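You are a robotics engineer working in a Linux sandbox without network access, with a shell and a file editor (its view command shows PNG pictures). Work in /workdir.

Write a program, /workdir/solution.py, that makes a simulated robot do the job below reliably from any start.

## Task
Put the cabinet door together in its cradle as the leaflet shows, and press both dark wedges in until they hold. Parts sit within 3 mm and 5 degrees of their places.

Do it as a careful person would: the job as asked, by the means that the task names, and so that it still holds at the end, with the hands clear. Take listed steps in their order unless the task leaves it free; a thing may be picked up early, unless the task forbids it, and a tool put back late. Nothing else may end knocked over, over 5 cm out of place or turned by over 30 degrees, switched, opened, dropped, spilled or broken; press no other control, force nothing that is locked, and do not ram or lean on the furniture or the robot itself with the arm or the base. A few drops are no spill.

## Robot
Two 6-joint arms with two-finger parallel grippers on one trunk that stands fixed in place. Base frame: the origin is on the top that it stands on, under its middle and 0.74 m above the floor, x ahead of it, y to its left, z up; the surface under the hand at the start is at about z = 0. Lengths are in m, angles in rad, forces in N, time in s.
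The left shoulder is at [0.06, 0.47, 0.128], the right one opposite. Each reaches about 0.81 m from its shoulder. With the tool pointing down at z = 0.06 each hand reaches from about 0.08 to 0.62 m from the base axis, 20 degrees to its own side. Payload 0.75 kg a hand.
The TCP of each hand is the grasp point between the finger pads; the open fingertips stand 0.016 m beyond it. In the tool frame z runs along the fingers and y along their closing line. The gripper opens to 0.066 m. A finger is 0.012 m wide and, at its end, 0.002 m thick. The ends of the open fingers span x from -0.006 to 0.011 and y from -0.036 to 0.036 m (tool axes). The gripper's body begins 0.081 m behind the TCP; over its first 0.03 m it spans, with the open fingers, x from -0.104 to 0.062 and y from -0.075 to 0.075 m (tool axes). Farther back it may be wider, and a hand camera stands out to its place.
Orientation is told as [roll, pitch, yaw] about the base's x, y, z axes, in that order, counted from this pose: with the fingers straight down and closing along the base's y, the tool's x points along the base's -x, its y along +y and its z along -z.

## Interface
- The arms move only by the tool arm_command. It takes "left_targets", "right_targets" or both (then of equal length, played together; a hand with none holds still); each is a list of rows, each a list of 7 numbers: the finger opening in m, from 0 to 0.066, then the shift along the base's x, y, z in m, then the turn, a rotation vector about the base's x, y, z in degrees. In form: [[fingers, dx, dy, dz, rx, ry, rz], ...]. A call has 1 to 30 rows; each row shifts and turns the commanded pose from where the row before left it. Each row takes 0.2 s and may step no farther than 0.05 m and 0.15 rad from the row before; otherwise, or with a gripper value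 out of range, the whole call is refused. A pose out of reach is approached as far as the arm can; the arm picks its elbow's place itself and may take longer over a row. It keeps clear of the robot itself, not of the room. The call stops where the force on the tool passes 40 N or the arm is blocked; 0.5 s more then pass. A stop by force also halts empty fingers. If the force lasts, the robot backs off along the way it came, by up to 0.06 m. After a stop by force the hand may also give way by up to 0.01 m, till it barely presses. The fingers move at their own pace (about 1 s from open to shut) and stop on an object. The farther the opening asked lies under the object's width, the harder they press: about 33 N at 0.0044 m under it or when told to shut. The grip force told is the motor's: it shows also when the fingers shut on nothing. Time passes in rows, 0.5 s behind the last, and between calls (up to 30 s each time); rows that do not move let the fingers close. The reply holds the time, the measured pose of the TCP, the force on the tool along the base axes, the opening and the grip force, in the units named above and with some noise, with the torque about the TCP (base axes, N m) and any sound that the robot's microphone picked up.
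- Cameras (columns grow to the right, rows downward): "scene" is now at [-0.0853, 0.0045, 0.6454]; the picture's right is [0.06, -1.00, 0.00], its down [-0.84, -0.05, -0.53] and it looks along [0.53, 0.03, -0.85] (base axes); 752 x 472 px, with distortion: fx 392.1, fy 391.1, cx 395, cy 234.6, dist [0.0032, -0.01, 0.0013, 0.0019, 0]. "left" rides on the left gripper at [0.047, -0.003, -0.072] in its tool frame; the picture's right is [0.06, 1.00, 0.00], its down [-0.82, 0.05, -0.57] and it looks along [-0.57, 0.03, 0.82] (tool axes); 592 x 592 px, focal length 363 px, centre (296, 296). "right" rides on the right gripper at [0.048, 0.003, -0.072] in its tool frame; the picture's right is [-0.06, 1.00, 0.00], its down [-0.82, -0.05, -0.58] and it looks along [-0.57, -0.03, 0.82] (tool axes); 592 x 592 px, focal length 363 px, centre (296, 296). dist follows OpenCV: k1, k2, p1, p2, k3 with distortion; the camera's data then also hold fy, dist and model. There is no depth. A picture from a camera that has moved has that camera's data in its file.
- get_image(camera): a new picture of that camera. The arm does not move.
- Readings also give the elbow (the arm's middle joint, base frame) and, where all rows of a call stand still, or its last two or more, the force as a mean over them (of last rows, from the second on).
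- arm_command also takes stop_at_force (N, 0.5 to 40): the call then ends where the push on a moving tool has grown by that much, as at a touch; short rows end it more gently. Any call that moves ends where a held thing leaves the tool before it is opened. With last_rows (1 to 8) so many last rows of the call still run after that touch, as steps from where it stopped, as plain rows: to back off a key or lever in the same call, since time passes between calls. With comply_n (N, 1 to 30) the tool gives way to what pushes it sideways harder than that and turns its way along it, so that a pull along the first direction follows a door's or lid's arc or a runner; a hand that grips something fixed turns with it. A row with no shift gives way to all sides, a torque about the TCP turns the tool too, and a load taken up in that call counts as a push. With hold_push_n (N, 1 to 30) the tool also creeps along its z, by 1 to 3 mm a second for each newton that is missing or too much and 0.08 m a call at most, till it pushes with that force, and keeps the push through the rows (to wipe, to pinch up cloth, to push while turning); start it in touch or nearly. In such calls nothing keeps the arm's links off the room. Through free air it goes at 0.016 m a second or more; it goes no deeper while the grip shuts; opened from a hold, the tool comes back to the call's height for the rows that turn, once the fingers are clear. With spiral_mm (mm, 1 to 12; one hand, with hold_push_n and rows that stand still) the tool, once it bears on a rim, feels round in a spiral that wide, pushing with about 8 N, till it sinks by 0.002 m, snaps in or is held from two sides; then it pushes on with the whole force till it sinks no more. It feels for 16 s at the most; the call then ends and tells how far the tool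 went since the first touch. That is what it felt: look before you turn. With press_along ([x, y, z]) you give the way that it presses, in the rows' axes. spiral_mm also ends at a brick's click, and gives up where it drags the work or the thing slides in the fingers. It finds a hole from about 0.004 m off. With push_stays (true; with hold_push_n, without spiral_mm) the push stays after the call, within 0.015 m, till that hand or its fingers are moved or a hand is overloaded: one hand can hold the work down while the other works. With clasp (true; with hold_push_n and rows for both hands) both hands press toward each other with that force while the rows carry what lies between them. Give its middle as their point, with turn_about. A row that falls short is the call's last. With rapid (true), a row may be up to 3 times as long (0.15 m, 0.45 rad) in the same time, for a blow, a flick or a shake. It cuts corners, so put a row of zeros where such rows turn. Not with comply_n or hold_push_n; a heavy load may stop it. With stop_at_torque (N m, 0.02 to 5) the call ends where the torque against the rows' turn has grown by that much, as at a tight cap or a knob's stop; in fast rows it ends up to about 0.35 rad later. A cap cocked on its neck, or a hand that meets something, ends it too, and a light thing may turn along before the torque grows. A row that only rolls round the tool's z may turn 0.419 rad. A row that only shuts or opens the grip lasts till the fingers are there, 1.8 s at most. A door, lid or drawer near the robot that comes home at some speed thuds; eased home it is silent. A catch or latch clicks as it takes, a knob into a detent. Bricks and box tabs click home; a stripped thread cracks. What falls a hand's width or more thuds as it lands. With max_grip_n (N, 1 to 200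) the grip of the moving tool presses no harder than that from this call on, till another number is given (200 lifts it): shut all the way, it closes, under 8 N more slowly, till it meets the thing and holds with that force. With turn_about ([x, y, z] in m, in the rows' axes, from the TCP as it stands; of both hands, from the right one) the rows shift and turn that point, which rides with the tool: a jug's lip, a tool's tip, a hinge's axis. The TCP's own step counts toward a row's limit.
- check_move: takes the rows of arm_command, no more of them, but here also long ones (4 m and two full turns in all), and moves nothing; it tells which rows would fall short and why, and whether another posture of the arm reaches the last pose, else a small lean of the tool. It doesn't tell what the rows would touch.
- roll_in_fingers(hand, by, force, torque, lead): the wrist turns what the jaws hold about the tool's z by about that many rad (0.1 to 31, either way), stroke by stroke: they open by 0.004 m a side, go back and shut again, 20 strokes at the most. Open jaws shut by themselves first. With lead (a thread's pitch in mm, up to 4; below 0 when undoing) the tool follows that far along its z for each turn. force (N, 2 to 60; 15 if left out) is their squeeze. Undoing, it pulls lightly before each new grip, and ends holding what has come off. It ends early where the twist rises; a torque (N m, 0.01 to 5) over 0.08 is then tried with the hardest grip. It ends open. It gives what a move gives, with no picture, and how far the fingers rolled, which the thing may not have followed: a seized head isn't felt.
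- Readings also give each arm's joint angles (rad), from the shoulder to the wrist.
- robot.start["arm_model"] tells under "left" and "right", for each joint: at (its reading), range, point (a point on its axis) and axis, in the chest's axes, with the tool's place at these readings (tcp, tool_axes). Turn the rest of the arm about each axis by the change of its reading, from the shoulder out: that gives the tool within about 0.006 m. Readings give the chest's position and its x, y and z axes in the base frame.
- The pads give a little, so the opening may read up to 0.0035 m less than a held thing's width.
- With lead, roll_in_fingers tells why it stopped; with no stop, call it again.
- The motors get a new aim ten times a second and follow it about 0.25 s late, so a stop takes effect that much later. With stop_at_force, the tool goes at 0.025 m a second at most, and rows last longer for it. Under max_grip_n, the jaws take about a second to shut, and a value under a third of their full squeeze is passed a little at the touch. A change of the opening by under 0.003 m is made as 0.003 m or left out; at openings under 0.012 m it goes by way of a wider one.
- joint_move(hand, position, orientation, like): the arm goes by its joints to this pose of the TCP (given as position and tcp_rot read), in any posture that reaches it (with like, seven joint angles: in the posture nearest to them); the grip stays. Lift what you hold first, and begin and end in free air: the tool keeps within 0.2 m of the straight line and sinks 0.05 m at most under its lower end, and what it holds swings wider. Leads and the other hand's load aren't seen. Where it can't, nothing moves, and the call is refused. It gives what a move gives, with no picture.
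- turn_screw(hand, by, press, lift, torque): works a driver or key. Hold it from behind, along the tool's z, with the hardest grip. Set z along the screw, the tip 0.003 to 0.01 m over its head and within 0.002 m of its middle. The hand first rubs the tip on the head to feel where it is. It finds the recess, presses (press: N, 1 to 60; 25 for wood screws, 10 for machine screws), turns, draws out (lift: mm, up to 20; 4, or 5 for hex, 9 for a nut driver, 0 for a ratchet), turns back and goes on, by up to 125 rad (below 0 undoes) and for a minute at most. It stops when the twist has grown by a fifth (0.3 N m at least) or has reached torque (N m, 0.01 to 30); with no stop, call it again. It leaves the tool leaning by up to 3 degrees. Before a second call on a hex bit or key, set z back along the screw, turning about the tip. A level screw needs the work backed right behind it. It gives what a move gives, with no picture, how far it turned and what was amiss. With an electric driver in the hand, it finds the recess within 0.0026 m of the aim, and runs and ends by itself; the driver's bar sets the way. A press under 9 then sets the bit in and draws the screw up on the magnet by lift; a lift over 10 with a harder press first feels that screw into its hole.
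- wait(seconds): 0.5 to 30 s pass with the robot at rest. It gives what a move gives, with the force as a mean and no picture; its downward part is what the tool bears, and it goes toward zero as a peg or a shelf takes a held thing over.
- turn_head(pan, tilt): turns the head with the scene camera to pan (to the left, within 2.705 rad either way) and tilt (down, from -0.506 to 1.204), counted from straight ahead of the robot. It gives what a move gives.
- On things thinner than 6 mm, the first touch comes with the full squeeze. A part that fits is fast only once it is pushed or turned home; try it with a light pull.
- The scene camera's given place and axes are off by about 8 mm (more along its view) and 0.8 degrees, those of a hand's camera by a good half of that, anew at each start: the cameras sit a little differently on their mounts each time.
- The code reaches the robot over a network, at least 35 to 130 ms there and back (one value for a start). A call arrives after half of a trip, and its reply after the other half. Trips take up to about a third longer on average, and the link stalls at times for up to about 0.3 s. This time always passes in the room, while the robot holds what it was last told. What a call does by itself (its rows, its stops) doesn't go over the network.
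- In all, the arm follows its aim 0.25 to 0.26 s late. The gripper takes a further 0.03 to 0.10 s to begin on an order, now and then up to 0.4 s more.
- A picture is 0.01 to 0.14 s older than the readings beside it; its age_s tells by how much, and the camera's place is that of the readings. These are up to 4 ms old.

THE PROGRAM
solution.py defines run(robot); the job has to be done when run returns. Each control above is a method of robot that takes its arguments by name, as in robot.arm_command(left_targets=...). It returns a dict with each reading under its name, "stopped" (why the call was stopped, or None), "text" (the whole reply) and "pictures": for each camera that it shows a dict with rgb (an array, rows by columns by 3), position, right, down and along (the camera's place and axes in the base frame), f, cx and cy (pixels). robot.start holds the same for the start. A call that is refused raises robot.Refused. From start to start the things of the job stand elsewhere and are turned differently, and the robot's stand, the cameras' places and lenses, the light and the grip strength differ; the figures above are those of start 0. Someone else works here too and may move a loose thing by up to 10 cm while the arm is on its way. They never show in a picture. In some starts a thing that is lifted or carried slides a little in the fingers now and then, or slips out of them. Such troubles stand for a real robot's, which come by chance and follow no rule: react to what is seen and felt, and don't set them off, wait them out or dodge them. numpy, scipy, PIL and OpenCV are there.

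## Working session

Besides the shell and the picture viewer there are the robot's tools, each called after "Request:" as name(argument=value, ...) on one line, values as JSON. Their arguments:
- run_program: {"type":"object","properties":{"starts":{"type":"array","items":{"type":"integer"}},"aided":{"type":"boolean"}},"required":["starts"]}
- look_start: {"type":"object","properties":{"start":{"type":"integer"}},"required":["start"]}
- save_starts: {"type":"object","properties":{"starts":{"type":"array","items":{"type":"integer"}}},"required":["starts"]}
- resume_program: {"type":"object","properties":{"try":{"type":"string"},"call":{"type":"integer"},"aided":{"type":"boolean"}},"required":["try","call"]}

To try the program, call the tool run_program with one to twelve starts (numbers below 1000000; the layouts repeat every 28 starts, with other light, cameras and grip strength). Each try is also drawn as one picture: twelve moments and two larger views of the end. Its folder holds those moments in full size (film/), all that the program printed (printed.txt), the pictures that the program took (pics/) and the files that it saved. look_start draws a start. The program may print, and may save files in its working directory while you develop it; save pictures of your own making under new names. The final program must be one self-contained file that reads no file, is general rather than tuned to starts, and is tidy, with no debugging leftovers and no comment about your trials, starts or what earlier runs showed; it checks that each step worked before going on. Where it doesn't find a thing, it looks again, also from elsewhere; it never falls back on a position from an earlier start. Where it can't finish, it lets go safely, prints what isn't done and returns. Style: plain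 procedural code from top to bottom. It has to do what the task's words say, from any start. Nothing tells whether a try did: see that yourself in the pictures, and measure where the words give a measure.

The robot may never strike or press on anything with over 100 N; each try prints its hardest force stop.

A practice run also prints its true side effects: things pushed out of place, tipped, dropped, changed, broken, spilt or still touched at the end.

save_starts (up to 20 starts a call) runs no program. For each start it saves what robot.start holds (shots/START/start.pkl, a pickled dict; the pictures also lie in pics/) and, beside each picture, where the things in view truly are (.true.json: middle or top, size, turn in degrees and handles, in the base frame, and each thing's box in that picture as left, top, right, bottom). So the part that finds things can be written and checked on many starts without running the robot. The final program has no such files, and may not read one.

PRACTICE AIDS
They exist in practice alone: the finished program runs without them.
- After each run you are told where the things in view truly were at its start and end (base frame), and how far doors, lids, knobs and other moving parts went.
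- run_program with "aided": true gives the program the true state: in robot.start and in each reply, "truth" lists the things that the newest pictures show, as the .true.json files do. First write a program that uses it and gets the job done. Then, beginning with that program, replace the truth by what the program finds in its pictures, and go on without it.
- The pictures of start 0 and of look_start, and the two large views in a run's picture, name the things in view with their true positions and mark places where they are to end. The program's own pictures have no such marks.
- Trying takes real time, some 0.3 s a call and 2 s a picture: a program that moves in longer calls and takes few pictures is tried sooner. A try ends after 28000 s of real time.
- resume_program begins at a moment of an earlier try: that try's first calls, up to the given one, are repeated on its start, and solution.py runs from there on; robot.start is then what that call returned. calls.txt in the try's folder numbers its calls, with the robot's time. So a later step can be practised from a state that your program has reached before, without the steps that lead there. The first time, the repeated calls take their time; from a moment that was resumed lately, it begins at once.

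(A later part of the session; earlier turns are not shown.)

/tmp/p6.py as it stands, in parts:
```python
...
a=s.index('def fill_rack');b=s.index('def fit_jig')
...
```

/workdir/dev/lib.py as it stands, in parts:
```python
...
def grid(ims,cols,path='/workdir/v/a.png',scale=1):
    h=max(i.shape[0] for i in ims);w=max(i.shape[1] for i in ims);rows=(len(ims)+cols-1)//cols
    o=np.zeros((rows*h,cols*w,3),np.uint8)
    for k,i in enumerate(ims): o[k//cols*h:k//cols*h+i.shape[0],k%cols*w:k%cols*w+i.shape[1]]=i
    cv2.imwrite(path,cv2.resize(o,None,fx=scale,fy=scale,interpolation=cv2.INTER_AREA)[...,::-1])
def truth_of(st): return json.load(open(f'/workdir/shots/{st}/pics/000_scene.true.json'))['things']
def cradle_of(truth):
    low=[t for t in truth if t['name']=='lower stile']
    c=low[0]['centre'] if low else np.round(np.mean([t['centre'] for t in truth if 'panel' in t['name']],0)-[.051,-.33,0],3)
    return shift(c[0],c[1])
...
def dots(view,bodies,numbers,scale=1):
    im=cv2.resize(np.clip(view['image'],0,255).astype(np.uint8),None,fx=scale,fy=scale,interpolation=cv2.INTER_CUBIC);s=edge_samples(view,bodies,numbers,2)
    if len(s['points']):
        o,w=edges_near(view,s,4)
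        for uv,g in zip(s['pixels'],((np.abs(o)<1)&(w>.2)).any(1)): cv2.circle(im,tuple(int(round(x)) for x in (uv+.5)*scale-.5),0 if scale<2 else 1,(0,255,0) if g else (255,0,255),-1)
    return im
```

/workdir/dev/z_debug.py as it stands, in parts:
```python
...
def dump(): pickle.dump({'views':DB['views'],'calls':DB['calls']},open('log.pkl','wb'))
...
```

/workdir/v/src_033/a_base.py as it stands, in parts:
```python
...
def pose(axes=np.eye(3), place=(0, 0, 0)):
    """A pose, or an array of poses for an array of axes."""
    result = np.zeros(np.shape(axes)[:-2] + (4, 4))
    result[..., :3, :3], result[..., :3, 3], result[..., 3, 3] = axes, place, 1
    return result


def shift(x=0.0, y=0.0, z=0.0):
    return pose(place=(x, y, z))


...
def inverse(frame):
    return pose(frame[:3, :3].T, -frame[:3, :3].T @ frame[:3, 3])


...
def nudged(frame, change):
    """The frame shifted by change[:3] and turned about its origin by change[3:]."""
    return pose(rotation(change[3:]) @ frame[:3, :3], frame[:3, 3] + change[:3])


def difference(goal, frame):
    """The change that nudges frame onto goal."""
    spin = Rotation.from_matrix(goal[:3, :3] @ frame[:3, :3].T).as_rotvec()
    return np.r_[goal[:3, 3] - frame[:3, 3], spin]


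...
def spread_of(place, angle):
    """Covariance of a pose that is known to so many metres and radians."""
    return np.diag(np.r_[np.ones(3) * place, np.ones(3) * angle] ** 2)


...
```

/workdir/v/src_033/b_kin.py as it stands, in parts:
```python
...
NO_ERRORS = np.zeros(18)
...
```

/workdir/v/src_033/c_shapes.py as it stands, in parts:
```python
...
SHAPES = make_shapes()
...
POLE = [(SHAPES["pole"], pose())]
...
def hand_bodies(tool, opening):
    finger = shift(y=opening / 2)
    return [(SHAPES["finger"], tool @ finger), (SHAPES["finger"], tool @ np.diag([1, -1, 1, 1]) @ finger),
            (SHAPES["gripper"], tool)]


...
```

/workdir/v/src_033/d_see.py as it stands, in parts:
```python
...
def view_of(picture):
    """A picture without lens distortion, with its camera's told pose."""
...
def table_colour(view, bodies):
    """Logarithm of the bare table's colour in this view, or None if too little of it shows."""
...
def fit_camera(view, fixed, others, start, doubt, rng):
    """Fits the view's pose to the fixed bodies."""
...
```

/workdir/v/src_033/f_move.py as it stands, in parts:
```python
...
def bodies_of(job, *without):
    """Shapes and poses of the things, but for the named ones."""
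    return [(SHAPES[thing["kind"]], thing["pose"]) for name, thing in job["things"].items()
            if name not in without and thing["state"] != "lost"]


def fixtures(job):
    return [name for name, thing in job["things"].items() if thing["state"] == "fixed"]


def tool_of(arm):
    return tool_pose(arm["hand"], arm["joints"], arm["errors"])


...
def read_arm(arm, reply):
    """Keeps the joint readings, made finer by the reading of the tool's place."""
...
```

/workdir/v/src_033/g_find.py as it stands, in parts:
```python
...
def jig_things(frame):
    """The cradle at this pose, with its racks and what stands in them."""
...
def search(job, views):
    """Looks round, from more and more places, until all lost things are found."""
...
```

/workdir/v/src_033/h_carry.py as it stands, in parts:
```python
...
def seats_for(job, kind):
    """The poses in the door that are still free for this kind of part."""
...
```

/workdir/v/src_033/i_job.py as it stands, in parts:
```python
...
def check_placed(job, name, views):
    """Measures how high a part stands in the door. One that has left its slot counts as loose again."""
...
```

```bash
cd /workdir; cat src/c_shapes.py; cat src/a_base.py; cat dev/z_debug.py
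```

```text
# ---------------------------------------------------------------- shapes

UNKNOWN, TABLE, GREY, WOOD, RED, BROWN, WHITE, PAPER, ROBOT = range(9)
TABLE_AREA = np.array([[-0.12, -0.57], [0.74, 0.59]])

PITCH = 0.15            # from one mortise to the next
STILE_TOP = 0.057       # of the lower stile
RAIL_BODY, RAIL_END = 0.06, 0.104
RAIL_HEIGHT = STILE_TOP + RAIL_BODY
PANEL_HEIGHT = 0.116
UPPER_HEIGHT = RAIL_HEIGHT + RAIL_BODY + 0.0225
DOOR_TOP = UPPER_HEIGHT + 0.0225
WEDGE_END, WEDGE_HEAD, WEDGE_THICKNESS = 0.024, 0.012, 0.0074
RAILS = ("rail", "end rail", "middle rail")


def on_table(points, margin=0.0):
    return ((points[:, :2] > TABLE_AREA[0] + margin) & (points[:, :2] < TABLE_AREA[1] - margin)).all(1)


def box(x0, x1, y0, y1, z0, z1):
    """Corners of a box given in millimetres."""
    return np.unique([[x, y, z] for x in (x0, x1) for y in (y0, y1) for z in (z0, z1)], axis=0) / 1000


def block(x, y, z0, z1):
    return box(-x, x, -y, y, z0, z1)


def slotted(x, y, z0, z1, slot, ends, floor=None):
    """A bar along y with slots through it, between pairs of ends, and perhaps a groove."""
    ends = [-y, *ends, y]
    return ([box(-x, -slot, -y, y, z0, z1), box(slot, x, -y, y, z0, z1)]
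            + [box(-slot, slot, a, b, *(floor or (z0, z1))) for a, b in zip(ends[::2], ends[1::2])])


def drum(radius, z0, z1, x=0.0):
    angles = (np.arange(8) + 0.5) * np.pi / 4
    return np.array([[x + radius * np.cos(a), radius * np.sin(a), z]
                     for a in angles for z in (z0, z1)]) / 1000


def solid_of(solids, material, dots=()):
    """What the ray caster needs of a union of convex solids."""
    planes = [np.unique(np.round(ConvexHull(solid).equations, 6) + 0.0, axis=0) for solid in solids]
    most = max(map(len, planes))
    corners = np.vstack(solids)
    return {"solids": solids, "material": material, "dots": np.reshape(dots, (-1, 3)) / 1000,
            "planes": np.array([np.vstack([p] + [p[:1]] * (most - len(p))) for p in planes]),
            "low": corners.min(0), "high": corners.max(0),
            "boxes": np.array([[solid.min(0), solid.max(0)] for solid in solids])}


def within(shape, points, margin=0.0):
    planes = shape["planes"]
    return ((np.einsum("sfk,pk->psf", planes[..., :3], points) + planes[..., 3]).max(2) < margin).any(1)


def shape_of(solids, material, dots=()):
    """A solid with points along its edges, for fitting, and over its skin, for finding."""
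    shape = solid_of(solids, material, dots)
    points, ways = [], []
    for solid, planes in zip(solids, shape["planes"]):
        planes = np.unique(planes, axis=0)
        on = np.abs(solid @ planes[:, :3].T + planes[:, 3]) < 3e-6
        for i, j in zip(*np.triu_indices(len(solid), 1)):
            span = length(solid[i] - solid[j])
            if (on[i] & on[j]).sum() >= 2 and span > 0.003:
                count = max(2, round(min(span, np.sqrt(span * 0.03)) / 0.002))
                steps = 0.0008 + (span - 0.0016) * (np.arange(count) + 0.5) / count
                way = (solid[i] - solid[j]) / span
                points.append(solid[j] + steps[:, None] * way)
                ways.append(np.tile(way, (count, 1)))
    points, ways = np.vstack(points), np.vstack(ways)
    across = np.cross(ways, [0.53, 0.31, 0.79])
    across /= np.linalg.norm(across, axis=1)[:, None]
    buried = sum(within(shape, points + 1e-4 * (np.cos(a) * across + np.sin(a) * np.cross(ways, across)))
                 for a in (np.arange(48) + 0.37) * np.pi / 24)
    true_edge = (np.abs(buried - 24) > 1.5) & (buried < 47)
    ring = np.array([[np.cos(a), np.sin(a), 0] for a in np.arange(10) * np.pi / 5])
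    shape["points"] = np.vstack([points[true_edge]] + [dot + 0.0038 * ring for dot in shape["dots"]])
    shape["ways"] = np.vstack([ways[true_edge]] + [np.cross([0, 0, 1], ring)] * len(shape["dots"]))
    rim = 0.004 + 0.1 * np.median(shape["high"] - shape["low"])
    cloud = np.random.default_rng(0).uniform(shape["low"] - rim, shape["high"] + rim, (12000, 3))
    shape["skin"] = cloud[within(shape, cloud) & ~within(shape, cloud, -0.004)][:120]
    shape["halo"] = cloud[within(shape, cloud, rim) & ~within(shape, cloud, 0.003)][:120]
    return shape


def rail_solids(core):
    """A rail whose wood between the two lips spans core; the rest is groove."""
    tenons = [np.vstack([block(3.75, 13.5, 60 * end, 101.2 * end), block(1.85, 11.6, 104 * end, 104 * end)])
              for end in (-1, 1)]
    lips = [box(4 * face, 10 * face, -22.5, 22.5, -60, 60) for face in (-1, 1)]
    return lips + [box(-4, 4, *core, -60, 60)] + tenons


def make_shapes():
    mortises = [middle + side for middle in (-150, 0, 150) for side in (-13.75, 13.75)]
    cradle = [box(-36, -10, -220, 220, 0, 36), box(10, 36, -220, 220, 0, 36), block(10, 200, 0, 12),
              box(-10, 10, 200, 220, 0, 36), box(-10, 10, -220, -200, 0, 36)]
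    rail_rack = slotted(25, 105, 0, 46.4, 4.1, [m + s for m in (-75, 0, 75) for s in (-14, 14)])
    panel_rack = slotted(75, 55, 0, 49, 61, [-40.3, -23.7, 23.7, 40.3])
    panel = [np.vstack([block(3.4, 56.5, -64, 64), block(0.6, 60.5, -68, 68)]),
             np.vstack([block(3.4, 49.2, -56.7, 56.7), block(8, 32.5, -40, 40)])]
    leaflet = np.vstack([block(96, 210, 0, 0), box(60, 66, -210, 210, 265, 265)])
    return {
        "cradle": shape_of(cradle, GREY, [(x, y, 36) for x in (-24, 24) for y in (-190, 0, 190)]),
        "lower stile": shape_of(slotted(10, 200, 12, 57, 4, mortises, (12, 48)), WOOD),
        "rail rack": shape_of([solid[:, [1, 0, 2]] for solid in rail_rack], WOOD),
        "panel rack": shape_of([solid[:, [1, 0, 2]] for solid in panel_rack], WOOD),
        "wedge block": shape_of([block(17, 45, 0, 21)], WOOD),
        "leaflet": shape_of([leaflet], PAPER),
        "racks": shape_of([block(10, 200, 36, 57), box(-85, 125, 275, 325, 0, 46),
                           box(-5, 105, -405, -255, 0, 49), box(-82, -48, -355, -265, 0, 21)], WOOD),
        "rail": shape_of(rail_solids((-22.5, 22.5)), WOOD),
        "end rail": shape_of(rail_solids((-22.5, 13.5)), WOOD),
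        "middle rail": shape_of(rail_solids((-13.5, 13.5)), WOOD),
        "panel": shape_of(panel, RED),
        "upper stile": shape_of(slotted(10, 200, -22.5, 22.5, 4, [-174.3, *mortises[1:5], 174.3],
                                        (-13.5, 22.5)), WOOD),
        "wedge": shape_of([np.vstack([block(3.7, 6, 24, 24), block(3.7, 3, -24, -24)])], BROWN),
        "finger": solid_of([np.vstack([box(2, 8, -0.5, 3, 17, 17), box(-26, 28, 4, 25, -46, -53),
                                       box(-21, 22, 4, 26, -76, -76)])], ROBOT),
        "gripper": solid_of([box(-22, 23, -76, 76, -101, -74), box(-39, 23, -20, 20, -136, -74),
                             box(39, 63, -11, 11, -93, -72), box(-130, -39, -24, 28, -140, -92)], ROBOT),
        "wrist": solid_of([block(26, 28, -25, 66)], ROBOT),
        "forearm": solid_of([block(30, 45, -35, 90), block(20, 22, 90, 190), block(27, 35, 190, 320)], ROBOT),
        "upper arm": solid_of([block(32, 55, -35, 70), block(20, 22, 70, 310),
                               box(-20, 90, -45, 45, 268, 332)], ROBOT),
        "arm base": solid_of([drum(112, 0, 12), drum(62, 0, 150), box(-230, 0, -60, 60, 0, 70)], ROBOT),
        "pole": solid_of([drum(50, 0, 45), block(35, 30, 45, 130),
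                          np.vstack([block(22, 20, 130, 130), box(-170, -120, -20, 20, 420, 420)])], ROBOT),
        "head": solid_of([box(-200, -40, -80, 80, 440, 720)], ROBOT),
        "foot": solid_of([drum(60, 0, 55)], ROBOT),         # the robot won't let a hand come nearer to the pole's foot
    }


SHAPES = make_shapes()

# The jig: where its racks are first looked for beside the cradle, and where they hold the panels and wedges.
CRADLE = {"cradle": (0, 0), "lower stile": (0, 0)}
RACKS = {"rail rack": (0.02, 0.30), "panel rack": (0.05, -0.33), "wedge block": (-0.065, -0.31)}
JIG = {**CRADLE, **RACKS}
STOCK = {"panel 1": ("panel rack", (-0.031, 0, 0.074)), "panel 2": ("panel rack", (0.033, 0, 0.074)),
         "wedge 1": ("wedge block", (0, 0.022, 0.028)), "wedge 2": ("wedge block", (0, -0.022, 0.028))}
POLE = [(SHAPES["pole"], pose())]


def base_of(arm):
    return SHAPES["arm base"], shift(*SHOULDER[arm["hand"]][:2] + arm["errors"][:2])


def hand_bodies(tool, opening):
    finger = shift(y=opening / 2)
    return [(SHAPES["finger"], tool @ finger), (SHAPES["finger"], tool @ np.diag([1, -1, 1, 1]) @ finger),
            (SHAPES["gripper"], tool)]


def arm_bodies(arm, joints=None):
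    """The arm, as it stands now or in the given posture, as shapes with their poses."""
    axes, origins = links(arm["hand"], arm["joints"] if joints is None else joints, arm["errors"])
    limbs = [(SHAPES[name], pose(axes[k], origins[k])) for name, k in (("wrist", 4), ("forearm", 2), ("upper arm", 1))]
    return hand_bodies(pose(axes[5], origins[5]), arm["width"]) + limbs + [base_of(arm)]


"""Puts the cabinet door together in its cradle and presses the two wedges in.

The cradle and the racks are found first. Every later picture is fitted to
their edges, which calibrates both arms as the work goes on. Each part is then
found, picked up, measured in the hand, handed over where that gives a better
hold, steered into its place and checked there.

Poses are 4 x 4 matrices in the base frame. A part's own axes are x through
its thickness, y along the door and z upward, as it sits in the finished door.
"""
import itertools

import cv2
import numpy as np
from scipy.spatial import ConvexHull
from scipy.spatial.transform import Rotation

HANDS = ("left", "right")
OTHER = {"left": "right", "right": "left"}
OPEN = 0.066


# ---------------------------------------------------------------- poses

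def rotation(vector):
    return cv2.Rodrigues(np.asarray(vector, float))[0]


def pose(axes=np.eye(3), place=(0, 0, 0)):
    """A pose, or an array of poses for an array of axes."""
    result = np.zeros(np.shape(axes)[:-2] + (4, 4))
    result[..., :3, :3], result[..., :3, 3], result[..., 3, 3] = axes, place, 1
    return result


def shift(x=0.0, y=0.0, z=0.0):
    return pose(place=(x, y, z))


def turn(x=0.0, y=0.0, z=0.0):
    return pose(rotation((x, y, z)))


def inverse(frame):
    return pose(frame[:3, :3].T, -frame[:3, :3].T @ frame[:3, 3])


def apply(frame, points):
    return np.asarray(points) @ frame[:3, :3].T + frame[:3, 3]


def nudged(frame, change):
    """The frame shifted by change[:3] and turned about its origin by change[3:]."""
    return pose(rotation(change[3:]) @ frame[:3, :3], frame[:3, 3] + change[:3])


def difference(goal, frame):
    """The change that nudges frame onto goal."""
    spin = Rotation.from_matrix(goal[:3, :3] @ frame[:3, :3].T).as_rotvec()
    return np.r_[goal[:3, 3] - frame[:3, 3], spin]


def length(vector):
    return float(np.linalg.norm(vector))


def unit(vector):
    return np.asarray(vector, float) / length(vector)


def spread_of(place, angle):
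    """Covariance of a pose that is known to so many metres and radians."""
    return np.diag(np.r_[np.ones(3) * place, np.ones(3) * angle] ** 2)


def carried_to(origin, point):
    """Maps a small change of a body, told at origin, to the same change told at point."""
    result = np.eye(6)
    result[:3, 3:] = np.cross(np.eye(3), point - origin).T
    return result



# ================= debug layer =================
import pickle,time,traceback,sys,warnings
np.set_printoptions(precision=2,suppress=True,linewidth=220)
LOG=open('log.txt','w');DB={'n':0,'clock':0,'depth':0,'views':[],'calls':[],'job':None,'t0':time.time(),'truth':None}
def log(*a): print('%4d %6.1f'%(DB['n'],DB['clock']),' '*DB['depth'],*a,file=LOG,flush=True)
def mm(d): return '[%s|%s]'%(' '.join('%.1f'%x for x in d[:3]*1000),' '.join('%.1f'%x for x in np.degrees(d[3:])))
class Wrap:
    def __init__(s,r): s.r=r;s.start=r.start;s.Refused=r.Refused
    def __getattr__(s,k):
        def f(**a):
            DB['n']+=1
            try: rep=getattr(s.r,k)(**a)
            except s.Refused as e: DB['n']-=1;log('REFUSED',k,str(e)[:200]);raise
            DB['clock']=rep.get('clock',DB['clock'])
            if rep.get('truth'): DB['truth']=rep['truth']
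            if k!='get_image':
                DB['calls'].append((DB['n'],k,a,{x:y for x,y in rep.items() if x not in('pictures','text','truth')},{h:(m['aim'].copy(),m['lead'].copy()) for h,m in DB['job']['arms'].items()} if DB['job'] else None))
                if rep['stopped']: log('STOPPED',k,rep['stopped'])
                t=[l for l in rep['text'].split('\n') if any(w in l.lower() for w in ('sound','heard','click','thud','short'))]
                if t: log('TEXT',' '.join(t)[:200])
            return rep
        return f
def traced(name,show=lambda *a,**k:'',after=None,check=False):
    f=globals()[name]
    def g(*a,**k):
        if check: checkpoint(name)
        log(name,show(*a,**k));DB['depth']+=1
        try:
            r=f(*a,**k)
            if after: log('->',after(r,*a,**k))
            return r
        except RuntimeError as e: raise
        finally: DB['depth']-=1
    globals()[name]=g
def checkpoint(name):
    job=DB['job'];pickle.dump({k:v for k,v in job.items() if k!='robot'},open('ck_%04d.pkl'%DB['n'],'wb'));dump()
def dump(): pickle.dump({'views':DB['views'],'calls':DB['calls']},open('log.pkl','wb'))
NAME={id(s):k for k,s in SHAPES.items()}
_fit_camera,_snap,_fit_body,_begin,_run=fit_camera,snap,fit_body,begin,run
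def fit_camera(view,fixed,others,start,doubt,rng):
    r=_fit_camera(view,fixed,others,start,doubt,rng);DB['cam']='s%.2f n%d %s'%(r['support'],r['count'],mm(difference(r['pose'],start)));return r
def snap(job,camera):
    DB['cam']='';v=_snap(job,camera);v['n']=DB['n'];log('snap',camera,DB['cam'],'' if v.get('fitted') else 'UNFIT')
    DB['views'].append({**{k:x for k,x in v.items() if k not in('image','robot')},'camera':camera,'robot':[(NAME[id(s)],T) for s,T in v['robot']],'things':{k:dict(t) for k,t in job['things'].items()}});return v
def fit_body(views,shape,others,start,doubt,rng):
    r=_fit_body(views,shape,others,start,doubt,rng);DB.setdefault('fits',[]).append((views[0].get('n'),r['support'],r['worth'],r['count']));return r
_refit=refit
def refit(job,name,groups,doubt):
    DB['fits']=[];t=job['things'][name];b=t['pose'];r=_refit(job,name,groups,doubt);views=sum(groups,[])
    log('refit',name,r,' '.join('%d:s%.2f w%.2f n%d'%max([f for f in DB['fits'] if f[0]==g[0]['n']],key=lambda f:f[1]+f[2]) for g in groups if g),'moved',mm(difference(t['pose'],b)),('seat '+mm(difference(inverse(t['seat'])@t['pose'],pose()))) if 'seat' in t else t['pose'][:3,3]*1000)
    for v in DB['views'][-4:]:
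        if v['n'] in [u['n'] for u in views]: v['things'][name]=dict(t)
    return r
def begin(robot):
    if RESUME:
        job=pickle.load(open(RESUME,'rb'));job.setdefault('snaps',0);[a.setdefault('failed',[]) for a in job['arms'].values()];[t.setdefault(k,0) for t in job['things'].values() for k in('tries','misses','moves','pushes','puts','fast','tumbled')];job['robot']=robot;DB['n']=int(RESUME[-8:-4])
        globals().update(find_jig=lambda j:True,survey=lambda j:True)
    else: job=_begin(robot)
    DB['job']=job;return job
def desc(g): return 'cl%s ap%s pin%s'%('xyz'[np.abs(g[:3,1]).argmax()],np.round(g[:3,2],1),np.round(apply(g,PINCH)*1000).astype(int))
traced('find_jig',after=lambda r,job:job['jig'][:2,3]*1000);traced('survey',after=lambda r,job:[a['errors']*1000 for a in job['arms'].values()])
traced('find',lambda v,s,*a:NAME[id(s)],lambda r,*a:r and 'score %.2f s%.2f w%.2f n%d %s'%(r['score'],r['support'],r['worth'],r['count'],r['pose'][:3,3]*1000))
traced('take_one',lambda job,n,**k:n);traced('deliver');traced('set_down')
traced('pick',lambda job,n,p:'%s %s %s cost %.1f'%(n,p['arm']['hand'],desc(p['grasp']),p['cost']))
traced('hand_over',lambda job,g,p:'to %s %s'%(p['arm']['hand'],desc(p['grasp'])))
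traced('close_on',after=lambda r,job,n,p:'width %.4f'%p['arm']['width'])
traced('put',lambda job,a,p:'%s %s seat %s cost %.1f'%(a['held'],a['hand'],p['seat'][:3,3]*1000,p['cost']))
traced('push_home',lambda job,n:n);traced('lower');traced('check_placed')
traced('groove_contrast',after=lambda r,*a:r)
traced('settle',after=lambda r,*a,**k:'%.1f'%(r*1000))
_steer,_press=steer,press
def steer(job,arm,goal,*a,**k):
    b=difference(goal,tool_of(arm));_steer(job,arm,goal,*a,**k);log('steer',arm['hand'][0],mm(b),'miss',mm(difference(tool_of(arm),goal)),'F',arm['force'].round(0))
_edge=edge_toward
def edge_toward(job,arm,goal,pts,*a):
    e=lambda:((apply(tool_of(arm),pts)-apply(goal,pts))*1000).round(1).tolist();b=e();r=_edge(job,arm,goal,pts,*a)
    if r: log('edge',b,'->',e(),'F',arm['force'].round(0))
    return r
traced('wiggle',lambda j,a,t,h,r:'%.1f'%(h*1000),lambda r,j,a,t,*x:height_of(t)*1000)
def press(job,arm,p,f):
    b=tool_of(arm);_press(job,arm,p,f);log('press [%.0f]'%f,'moved',mm(difference(tool_of(arm),b)),'F',arm['force'].round(0),'off',((apply(tool_of(arm),FINGERTIP)-apply(p,FINGERTIP))*1000).round(1))
_build=build_door
class Done(Exception): pass
def build_door(job):
    checkpoint('fit')
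    if STOP_AFTER and seated(job['things'][STOP_AFTER]): raise Done
    try: return _build(job)
    except RuntimeError as e:
        DB['troubles']=DB.get('troubles',0)+1;log('TROUBLE',e)
        if DB['troubles']>TROUBLES: print('stop:',e);raise Done
        raise
def truth_near(T):
    t=min(DB['truth'] or [],key=lambda t:length(t['centre']-T[:3,3]),default=None)
    return t and 'truth %s %s tilt %.0f yaw %.0f'%(t['name'],np.round((t['centre']-T[:3,3])*1000,1),t['tilt'],t['yaw'])
traced('find',lambda *a:'',lambda r,*a:r and truth_near(r['pose']))
traced('feel_down',after=lambda r,job,arm,*a:apply(tool_of(arm),FINGERTIP)*1000)
traced('recall',lambda job,n,v:n,lambda r,job,n,v:r and job['things'][n]['state'])
traced('drag',lambda job,n:n);traced('scoop',lambda job,n,p:'%s %s %s cost %.1f open %.3f'%(n,p['arm']['hand'],desc(p['grasp']),p['cost'],p['opening']),lambda r,job,n,p:p['arm']['width'])
def drop_now(job):
    arm=[a for a in job['arms'].values() if a['held']][0];log('TEST DROP');arm['opening']=.066
    try: send(job,arm,[arm['aim']])
    except RuntimeError: pass
    n=arm['held']
    if n: arm['held']=None;job['things'][n].update(state='lost',tumbled=True)
    raise RuntimeError('test drop')
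_pick=pick
def pick(job,name,plan):
    _pick(job,name,plan)
    if name in DROP:
        d=DROP.pop(name);arm=plan['arm']
        steer(job,arm,shift(z=d[2])@tool_of(arm));steer(job,arm,shift(*d[:2])@tool_of(arm)@turn(x=d[3]));drop_now(job)
import os
START=int(os.getcwd().split('start')[-1]) if 'start' in os.getcwd() else 0
if RANDOM:
    _r=np.random.default_rng(START);PLAN={n:(_r.uniform(2,11) if _r.random()<.85 else _r.uniform(11,30)) for n in _r.choice(sum(STEPS,[]),min(RANDOM,8),replace=False,p=np.array([1,1,1,2,2,3,2,2])/14)}
    if RANDOM==9: PLAN={n:_r.uniform(2,11) for n in STEPS[3]}
    log('PLAN',PLAN);_close,_swing,_send=close_on,swing,send
    def close_on(job,name,plan):
        _close(job,name,plan)
        if name in PLAN: DB['drop']=(name,DB['clock']+PLAN.pop(name)-.5)
    def due(arm,ahead): return arm['held'] and DB.get('drop') and DB['drop'][0]==arm['held'] and DB['clock']+ahead>=DB['drop'][1]
    def swing(job,arm,goal,splits=0):
        if due(arm,3):
            DB['drop']=None;_swing(job,arm,arm['joints']+_r.uniform(.1,1)*(goal-arm['joints']));drop_now(job)
        return _swing(job,arm,goal,splits)
    def send(job,arm,aims):
        if due(arm,0): DB['drop']=None;drop_now(job)
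        return _send(job,arm,aims)
if START in WRONG:
    RACKS.update({1:{'panel rack':(-0.1,-0.42)},2:{'wedge block':(-.1,.25)},3:{'panel rack':(0.2,0.3),'wedge block':(-.1,.25),'rail rack':(0.2,-.35)}}[WRONG[START]]);JIG.update(RACKS)
traced('plan_tweeze',lambda j,n:n,lambda r,*a:r and 'w%.0f o%.0f cost %.1f'%(r['width']*1000,r['opening']*1000,r['cost']))
traced('pass_rim',lambda j,a,w,r:r,lambda r,*a:r)
def run(robot):
    try: _run(Wrap(robot))
    except Done: pass
    except Exception: traceback.print_exc(file=LOG);print(traceback.format_exc()[-600:])
    checkpoint('end');log('end');print('calls',DB['n'],'clock %.0f real %.0f cpu %.0f'%(DB['clock'],time.time()-DB['t0'],time.process_time()))
```

```bash
cd /workdir; export OMP_NUM_THREADS=1 OPENBLAS_NUM_THREADS=1; cat > /tmp/r177.py <<'E'
exec(open('/workdir/dev/lib.py').read())
run='/workdir/runs/033_start177/pics/'
C=cradle_of(truth_of(177%28)); print(C[:2,3])
job={'things':jig_things(C),'jig':C,'rng':np.random.default_rng(0),'arms':{}}
th=job['things']
for k in ('panel 1','panel 2'): th[k]['state']='lost'
for n,kind in (('rail 1','middle rail'),('rail 2','end rail'),('rail 3','end rail'),('panel 1','panel'),('panel 2','panel'),('upper stile','upper stile')):
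    s=seats_for(job,kind)[0]; th[n]={'kind':kind,'pose':s,'seat':s,'state':'placed'}
s=seats_for(job,'wedge')[0]; th['wedge 1']={'kind':'wedge','pose':s,'seat':s,'state':'placed','misses':0}
def load(n):
    d=json.load(open(run+n+'.json')) if os.path.exists(run+n+'.json') else json.load(open(run+[f for f in sorted(os.listdir(run)) if f.endswith('scene.json')][-1]))
    d['rgb']=cv2.imread(run+n+'.png')[...,::-1].copy(); v=view_of(d); v['camera']=n.split('_')[1]; v['robot']=POLE
    if v['camera']!='scene': v['robot']=POLE+[]
    return v
views={}
for n in ('777_left','778_right','779_scene','761_left','759_right'):
    v=load(n)
    if v['camera']!='scene':
        m=view_of(pickle.load(open('/workdir/shots/9/start.pkl','rb'))['pictures'][v['camera']])
        st=pickle.load(open('/workdir/shots/9/start.pkl','rb')); arm={'hand':v['camera'],'errors':NO_ERRORS}; read_arm(arm,st)
        mount=inverse(tool_of(arm))@m['pose']
        v['robot']=POLE+hand_bodies(v['pose']@inverse(mount),0.0 if v['camera']=='left' else .066)
    c=table_colour(v,bodies_of(job)); v['table']=c
    names=fixtures(job)+['upper stile']
    fixed=[(SHAPES[th[k]['kind']],th[k]['pose']) for k in names]
    best=None
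    for _ in range(8):
        f=fit_camera(v,fixed,bodies_of(job,*names),v['pose'],spread_of(0.008,0.04),job['rng'])
        f=fit_camera(v,fixed,bodies_of(job,*names),f['pose'],spread_of(0.002,0.008),job['rng'])
        if not best or f['support']+f['worth']>best['support']+best['worth']: best=f
    print(n,best['support'],best['count']); v['pose']=best['pose']; v['fitted']=True; views[n]=v
pickle.dump((job,views),open('/tmp/r177.pkl','wb'))
b=bodies_of(job)
grid([dots(v,b,range(len(b))) for v in views.values()],3)
E
python3 /tmp/r177.py
```

```text
[0.315 0.03 ]
777_left 0.9130434782608695 181
778_right 0.8787878787878788 63
779_scene 0.8674698795180723 246
761_left 0.9207920792079208 199
759_right 0.9365079365079365 60
```

View /workdir/v/a.png

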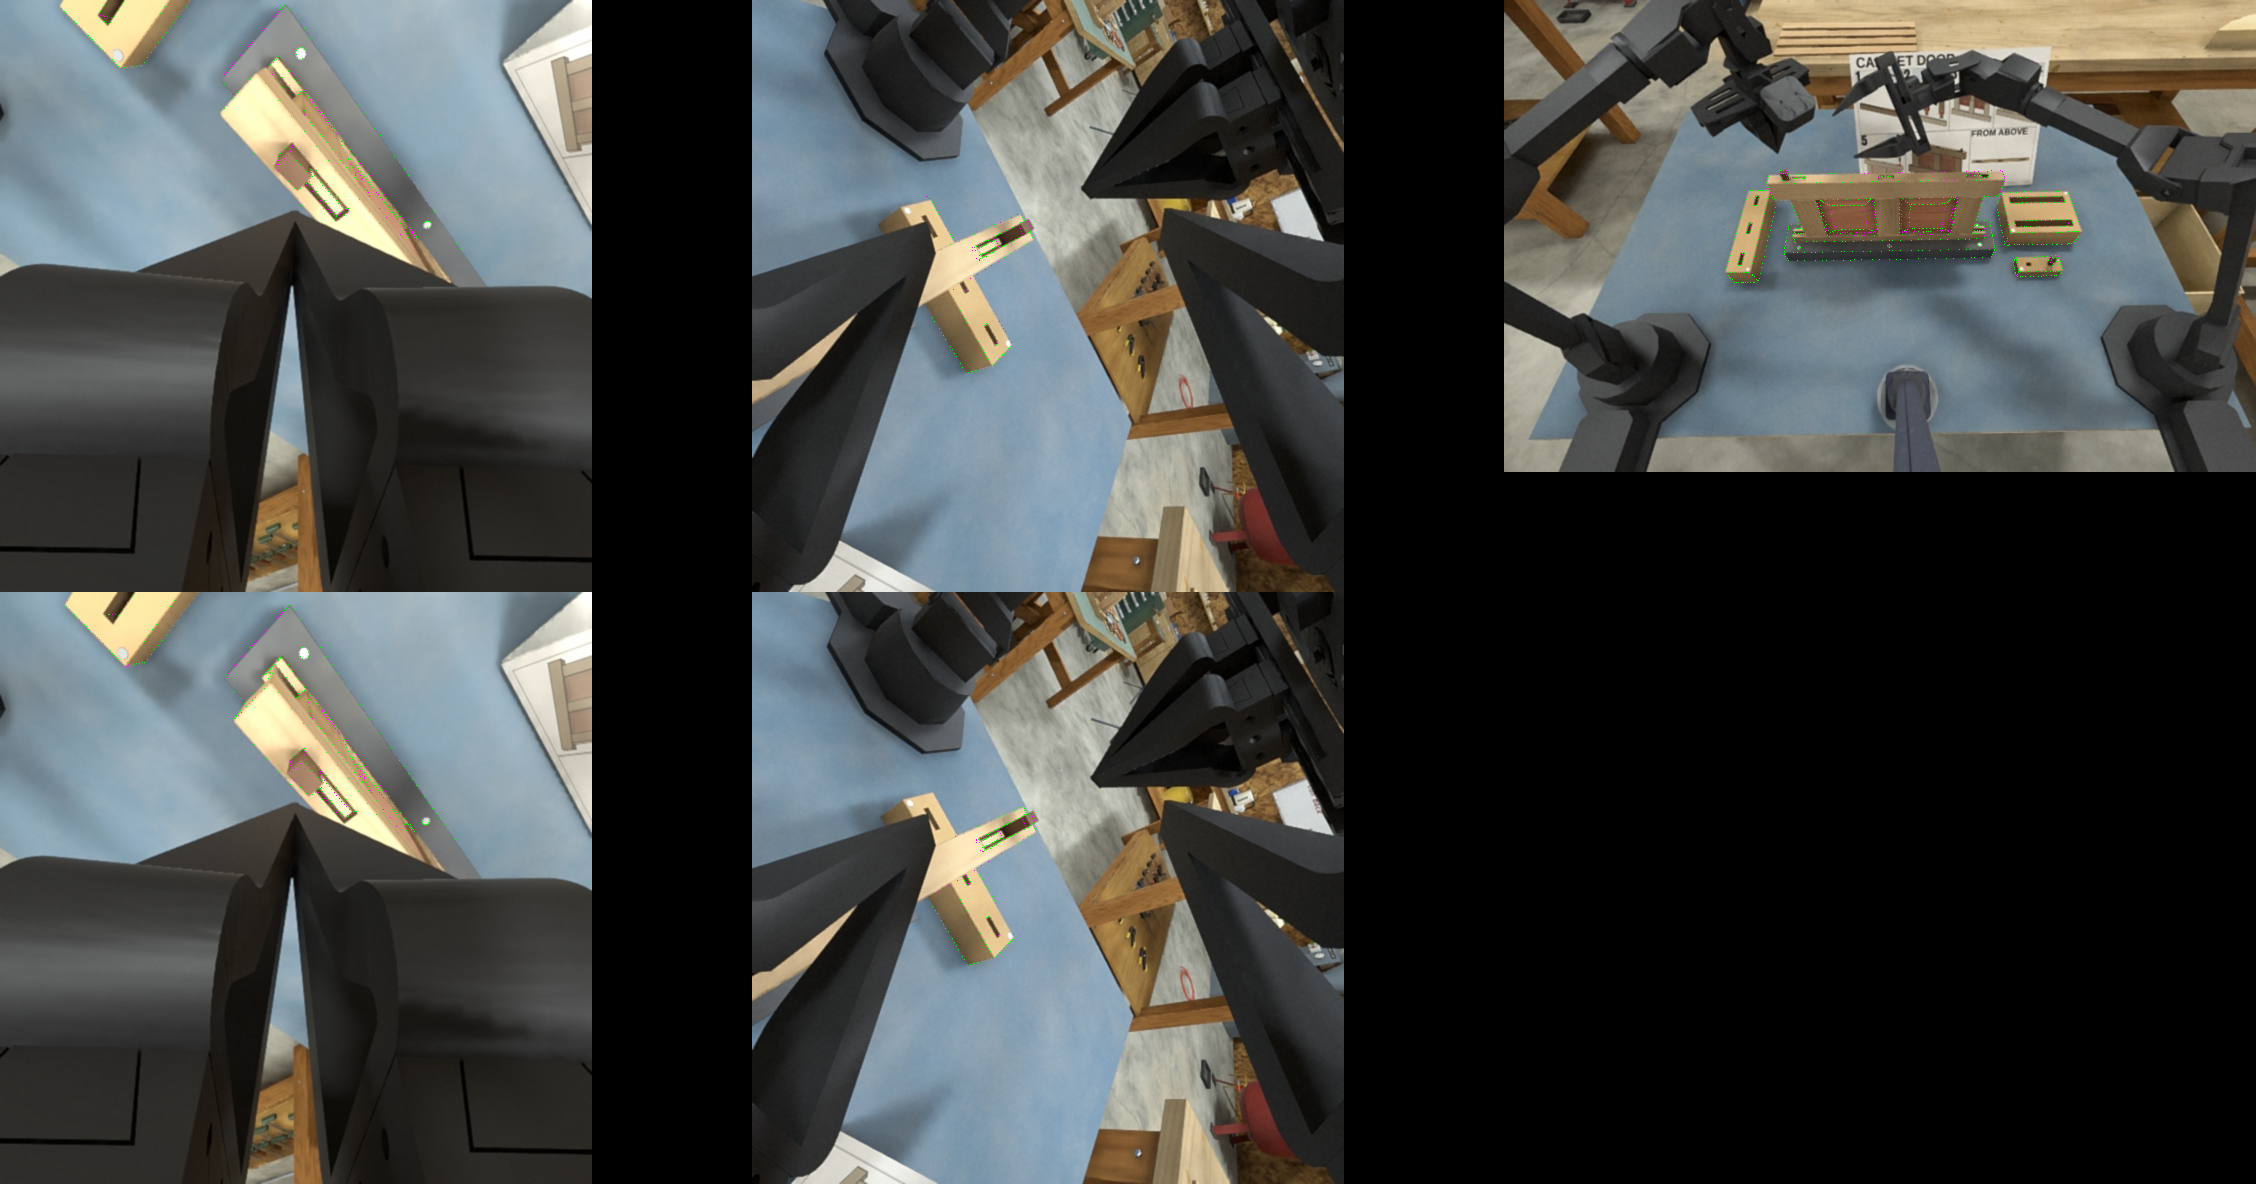

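```bash
cd /workdir; export OMP_NUM_THREADS=1 OPENBLAS_NUM_THREADS=1; cat > /tmp/r177b.py <<'E'
exec(open('/workdir/dev/lib.py').read())
job,views=pickle.load(open('/tmp/r177.pkl','rb'))
t=job['things']['wedge 1']
def mm(d): return '[%s|%s]'%(' '.join('%.1f'%x for x in d[:3]*1000),' '.join('%.1f'%x for x in np.degrees(d[3:])))
for names in (('759_right','761_left','779_scene'),('777_left','778_right','779_scene'),('777_left','779_scene'),('777_left',),('778_right',),('779_scene',)):
  print(names)
  for s in range(8):
    job['rng']=np.random.default_rng(s); t['pose']=t['seat']@shift(z=0.001); t['state']='placed'
    vs=[{**views[n],'pose':nudged(views[n]['pose'],job['rng'].normal(size=6)*np.r_[[.0004]*3,[.0015]*3]*(s>1))} for n in names]
    try: check_placed(job,'wedge 1',vs); r='ok'
    except RuntimeError as e: r=str(e)
    print('  ',r,mm(difference(inverse(t['seat'])@t['pose'],pose())))
E
python3 /tmp/r177b.py; python3 - <<'E'
import cv2,numpy as np
p='/workdir/runs/033_start177/pics/'
def c(n,x,y,w=120): return cv2.resize(cv2.imread(p+n+'.png')[y:y+w,x:x+w],(600,600),interpolation=cv2.INTER_CUBIC)
cv2.imwrite('/workdir/v/a.png',np.vstack([np.hstack([c('761_left',250,120),c('759_right',200,170),c('762_scene',255,150,60)]),np.hstack([c('777_left',240,110),c('778_right',200,170),c('779_scene',255,150,60)])]))
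E
```

```text
('759_right', '761_left', '779_scene')
   ok [0.0 0.8 2.3|-0.5 0.0 0.0]
   ok [0.0 0.8 2.3|-0.5 0.0 0.0]
   ok [-0.5 0.6 1.2|-0.4 -0.0 0.0]
   the wedge is not where it was [0.0 0.0 1.0|0.0 0.0 0.0]
   ok [0.0 1.1 2.9|-0.6 0.0 0.0]
   ok [-0.4 0.8 2.1|-0.4 -0.0 -0.0]
   ok [-0.0 1.1 1.4|-0.6 0.0 -0.0]
   ok [0.2 1.0 1.9|-0.6 -0.0 0.0]
('777_left', '778_right', '779_scene')
   ok [0.1 0.5 1.2|-0.3 0.0 0.0]
   ok [0.1 0.5 1.2|-0.3 0.0 0.0]
   ok [-0.1 -0.1 1.7|-0.1 0.0 0.0]
   ok [-0.3 -0.7 -3.8|0.4 -0.0 -0.0]
   ok [-0.3 0.4 0.9|-0.2 0.0 -0.0]
   ok [-0.0 0.3 2.2|-0.3 -0.0 0.0]
   ok [0.5 1.2 1.4|-0.7 0.1 0.0]
   ok [0.1 0.5 1.2|-0.3 0.0 0.0]
('777_left', '779_scene')
   ok [-0.0 0.3 0.4|-0.1 -0.0 0.0]
   ok [-0.0 0.3 0.4|-0.1 -0.0 0.0]
   ok [-0.2 -0.1 0.5|0.1 -0.0 0.0]
   ok [0.5 -0.5 -0.4|0.2 0.1 0.0]
   ok [-0.1 0.3 -0.2|-0.1 -0.0 0.0]
   ok [-0.3 0.2 1.2|-0.1 -0.0 0.0]
   ok [0.1 0.7 -0.9|-0.4 0.0 0.0]
   ok [-0.1 0.3 -0.4|-0.1 -0.0 0.0]
('777_left',)
   ok [-0.0 0.4 0.5|-0.1 -0.0 0.0]
   ok [-0.0 0.4 0.5|-0.1 -0.0 0.0]
   ok [-0.0 -0.0 1.6|0.0 -0.0 0.0]
   ok [0.5 -0.5 -0.4|0.2 0.1 0.0]
   ok [-0.0 0.3 0.7|-0.1 -0.0 0.0]
   ok [-0.2 0.3 1.8|-0.2 -0.0 0.0]
   ok [0.0 0.6 -1.5|-0.3 0.0 0.0]
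   ok [0.0 0.4 0.4|-0.1 0.0 0.0]
('778_right',)
   ok [0.0 0.1 1.6|-0.1 0.0 -0.0]
   ok [0.0 0.1 1.6|-0.1 0.0 -0.0]
   ok [-0.3 0.0 0.5|-0.1 -0.0 -0.0]
   ok [0.7 0.0 1.0|-0.1 0.1 0.0]
   ok [0.0 0.1 2.4|-0.1 0.0 0.0]
   ok [-0.3 0.0 1.4|-0.1 -0.0 -0.0]
   ok [-0.1 0.0 1.0|-0.1 0.0 -0.0]
   ok [0.3 0.0 1.3|-0.1 0.0 0.0]
('779_scene',)
   the wedge is not where it was [0.0 0.0 1.0|0.0 0.0 0.0]
   the wedge is not where it was [0.0 0.0 1.0|0.0 0.0 0.0]
   the wedge is not where it was [0.0 0.0 1.0|0.0 0.0 0.0]
   the wedge is not where it was [0.0 0.0 1.0|0.0 0.0 0.0]
   the wedge is not where it was [0.0 0.0 1.0|0.0 0.0 0.0]
   the wedge is not where it was [0.0 0.0 1.0|0.0 0.0 0.0]
   the wedge is not where it was [0.0 0.0 1.0|0.0 0.0 0.0]
   the wedge is not where it was [0.0 0.0 1.0|0.0 0.0 0.0]
```

View /workdir/v/a.png

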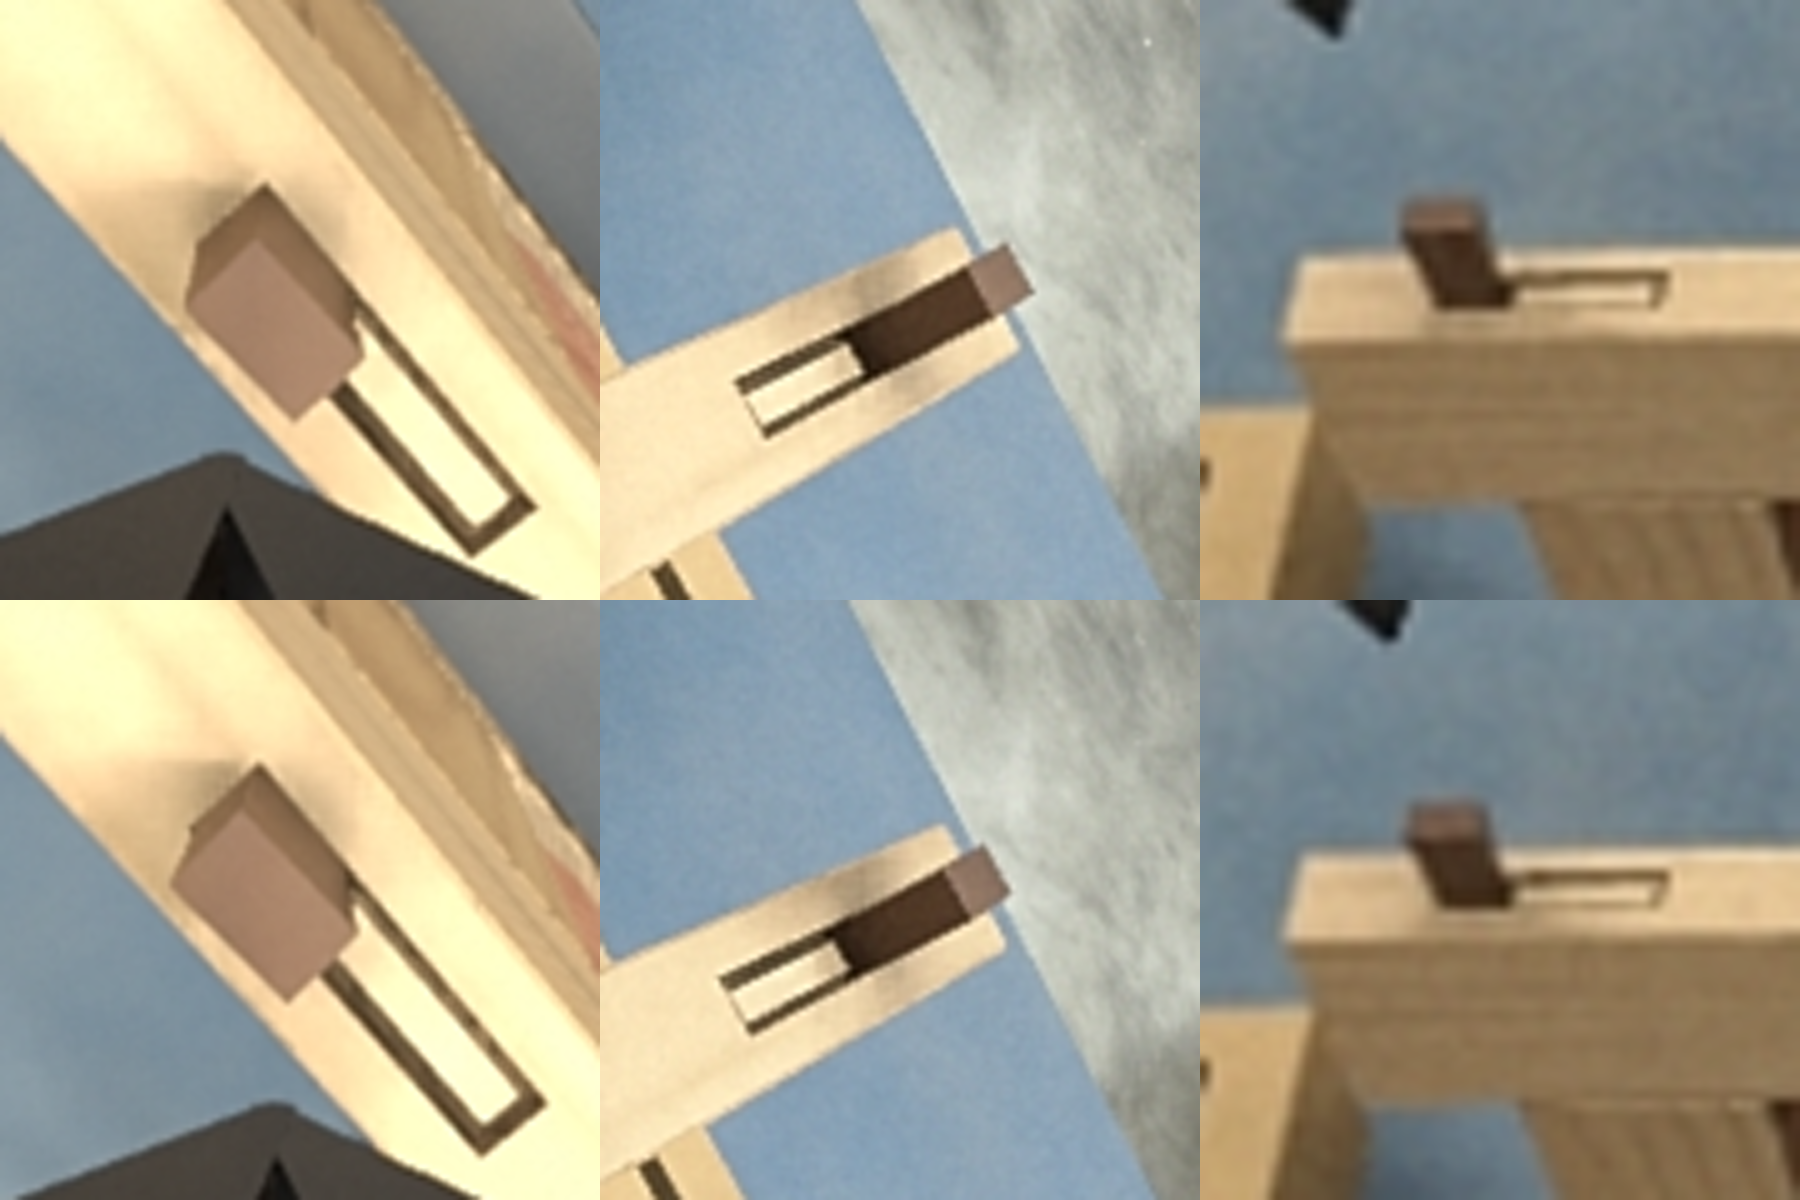

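```bash
cd /workdir; for r in runs/0{22,23,25,26,27}_*; do [ -f $r/log.txt ] || continue; python3 - $r <<'E'
import sys,re
r=sys.argv[1]; L=open(r+'/log.txt').read().split('\n'); ev=[]
for l in L:
    m=re.search(r'(push_home|pick|put) (wedge \d)',l)
    if m: ev.append(m.group(1)[:4].strip('_')+m.group(2)[-1])
    elif 'TEXT' in l and 'snap' in l: ev.append('SNAP')
    elif 'TROUBLE' in l and ev and 'wedge' in l: ev.append('<'+l.split('wedge')[-1].strip()[:18]+'>')
s=' '.join(ev)
if s.count('push')!=2 or 'askew' in s or 'not where' in s: print(r[5:],s[:330])
E
done
```

```text
022_start107 pick1 put1 pick1 put1 push1 SNAP pick2 <is not where it wa> pick2 put2 push2 SNAP
023_start113 
023_start114 pick1 put1 pick2 put2 pick2 put2 push2 SNAP <is not where it wa> pick1 <is not where it wa> pick1 put1 push1 SNAP
023_start117 pick1 put1 pick1 put1 push1 SNAP pick2 put2 <is not where it wa> <lies where the fin> <lies where the fin> <lies where the fin> <lies where the fin> <lies where the fin> <lies where the fin> <lies where the fin> <lies where the fin> <lies where the fin> <lies where the fin> <lies where the fin> <lies where the fin> <lies where t
023_start118 pick1 put1 push1 SNAP pick2 put2 pick2 <is not where it wa> pick2 <is not where it wa> <lies where the fin> <lies where the fin> pick2 <is not where it wa> <lies where the fin> <lies where the fin> <lies where the fin> <lies where the fin> <lies where the fin> <lies where the fin> pick2 <is not where it wa> <lies where the fin> 
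023_start119 pick1 put1 pick2 put2 <lies where the fin> <lies where the fin> <lies where the fin> <lies where the fin> <lies where the fin> <lies where the fin> <lies where the fin> <lies where the fin> <lies where the fin> <lies where the fin> <lies where the fin> <lies where the fin> <lies where the fin> <lies where the fin> <lies where th
023_start123 pick1 put1 pick1 put1 push1 SNAP pick2 <is not where it wa> pick2 <> pick2 <> pick2 <> pick2 <> pick2 <> pick2 <> pick2 <> pick2 <has shifted> pick2 <is not where it wa> pick2 <has shifted>
023_start124 pick1 put1 pick1 <> pick1 <> pick1 <> pick2 put2 pick2 put2 push2 SNAP pick1 <> pick1 <has shifted> pick1 <> pick1 <is not where it wa> <is not where it wa> pick1 <is not where it wa> <lies where the fin> <lies where the fin> <lies where the fin> <lies where the fin> <lies where the fin> <lies where the fin> <lies where the fin>
025_start132 pick1 put1 pick2 put2 <is not where it wa> pick2 pick2 put2 pick2 put2 push2 SNAP <lies where the fin> <lies where the fin> <lies where the fin> <lies where the fin> <lies where the fin> <lies where the fin> <lies where the fin>
025_start135 pick1 <is not where it wa> pick2 put2 <is not where it wa> pick1 put1 <lies where the fin> <lies where the fin> <lies where the fin> <lies where the fin> <lies where the fin> <lies where the fin> <lies where the fin>
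025_start137 pick1 put1 pick2 put2 pick2 put2 pick2 put2 push2 SNAP pick1 pick1 put1 <slipped out of the> pick1 pick1 <is not where it wa> pick1 <> pick1 <has shifted> pick1 <is not where it wa> pick1 pick1 put1 push1 SNAP
025_start139 pick1 put1 pick1 put1 pick1 put1 push1 SNAP pick2 put2 pick2 <is not where it wa> pick2 put2 push2 SNAP
025_start140 pick1 put1 pick2 put2 pick2 put2 push2 SNAP pick1 pick1 put1 <is not where it wa> push1 <is not where it wa> pick1 <is not where it wa> push1 <is not where it wa> pick1 <is not where it wa> pick1 <is not where it wa> <is not where it wa>
025_start141 pick1 put1 pick2 put2 pick2 put2 pick2 put2 push2 SNAP <is not where it wa> pick1 <is not where it wa> pick1 pick1 put1 <is not where it wa> push1 push1 <is not where it wa> pick1 <is not where it wa> <is not where it wa> <is not where it wa> pick1 <has shifted> pick1 <is not where it wa> pick1
026_start149 pick1 put1 pick2 put2 pick1 <is not where it wa> pick1 put1 pick1 put1 push1 SNAP <is not where it wa> pick2 pick2 put2 push2 SNAP
026_start150 pick1 put1 pick1 put1 pick1 put1 push1 SNAP pick2 put2 pick2 <is not where it wa> pick2 <is not where it wa> pick2 put2 push2 SNAP
026_start151 pick1 put1 pick2 put2 pick2 put2 push2 SNAP <lies where the fin> <lies where the fin> <lies where the fin> <is not where it wa> <lies where the fin> <lies where the fin> <lies where the fin> <lies where the fin> <lies where the fin> <lies where the fin> <lies where the fin>
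026_start152 pick1 put1 pick2 put2 pick1 <is not where it wa> pick1 put1 push1 SNAP pick2 <has shifted> put2 push2 SNAP
027_start154 
```

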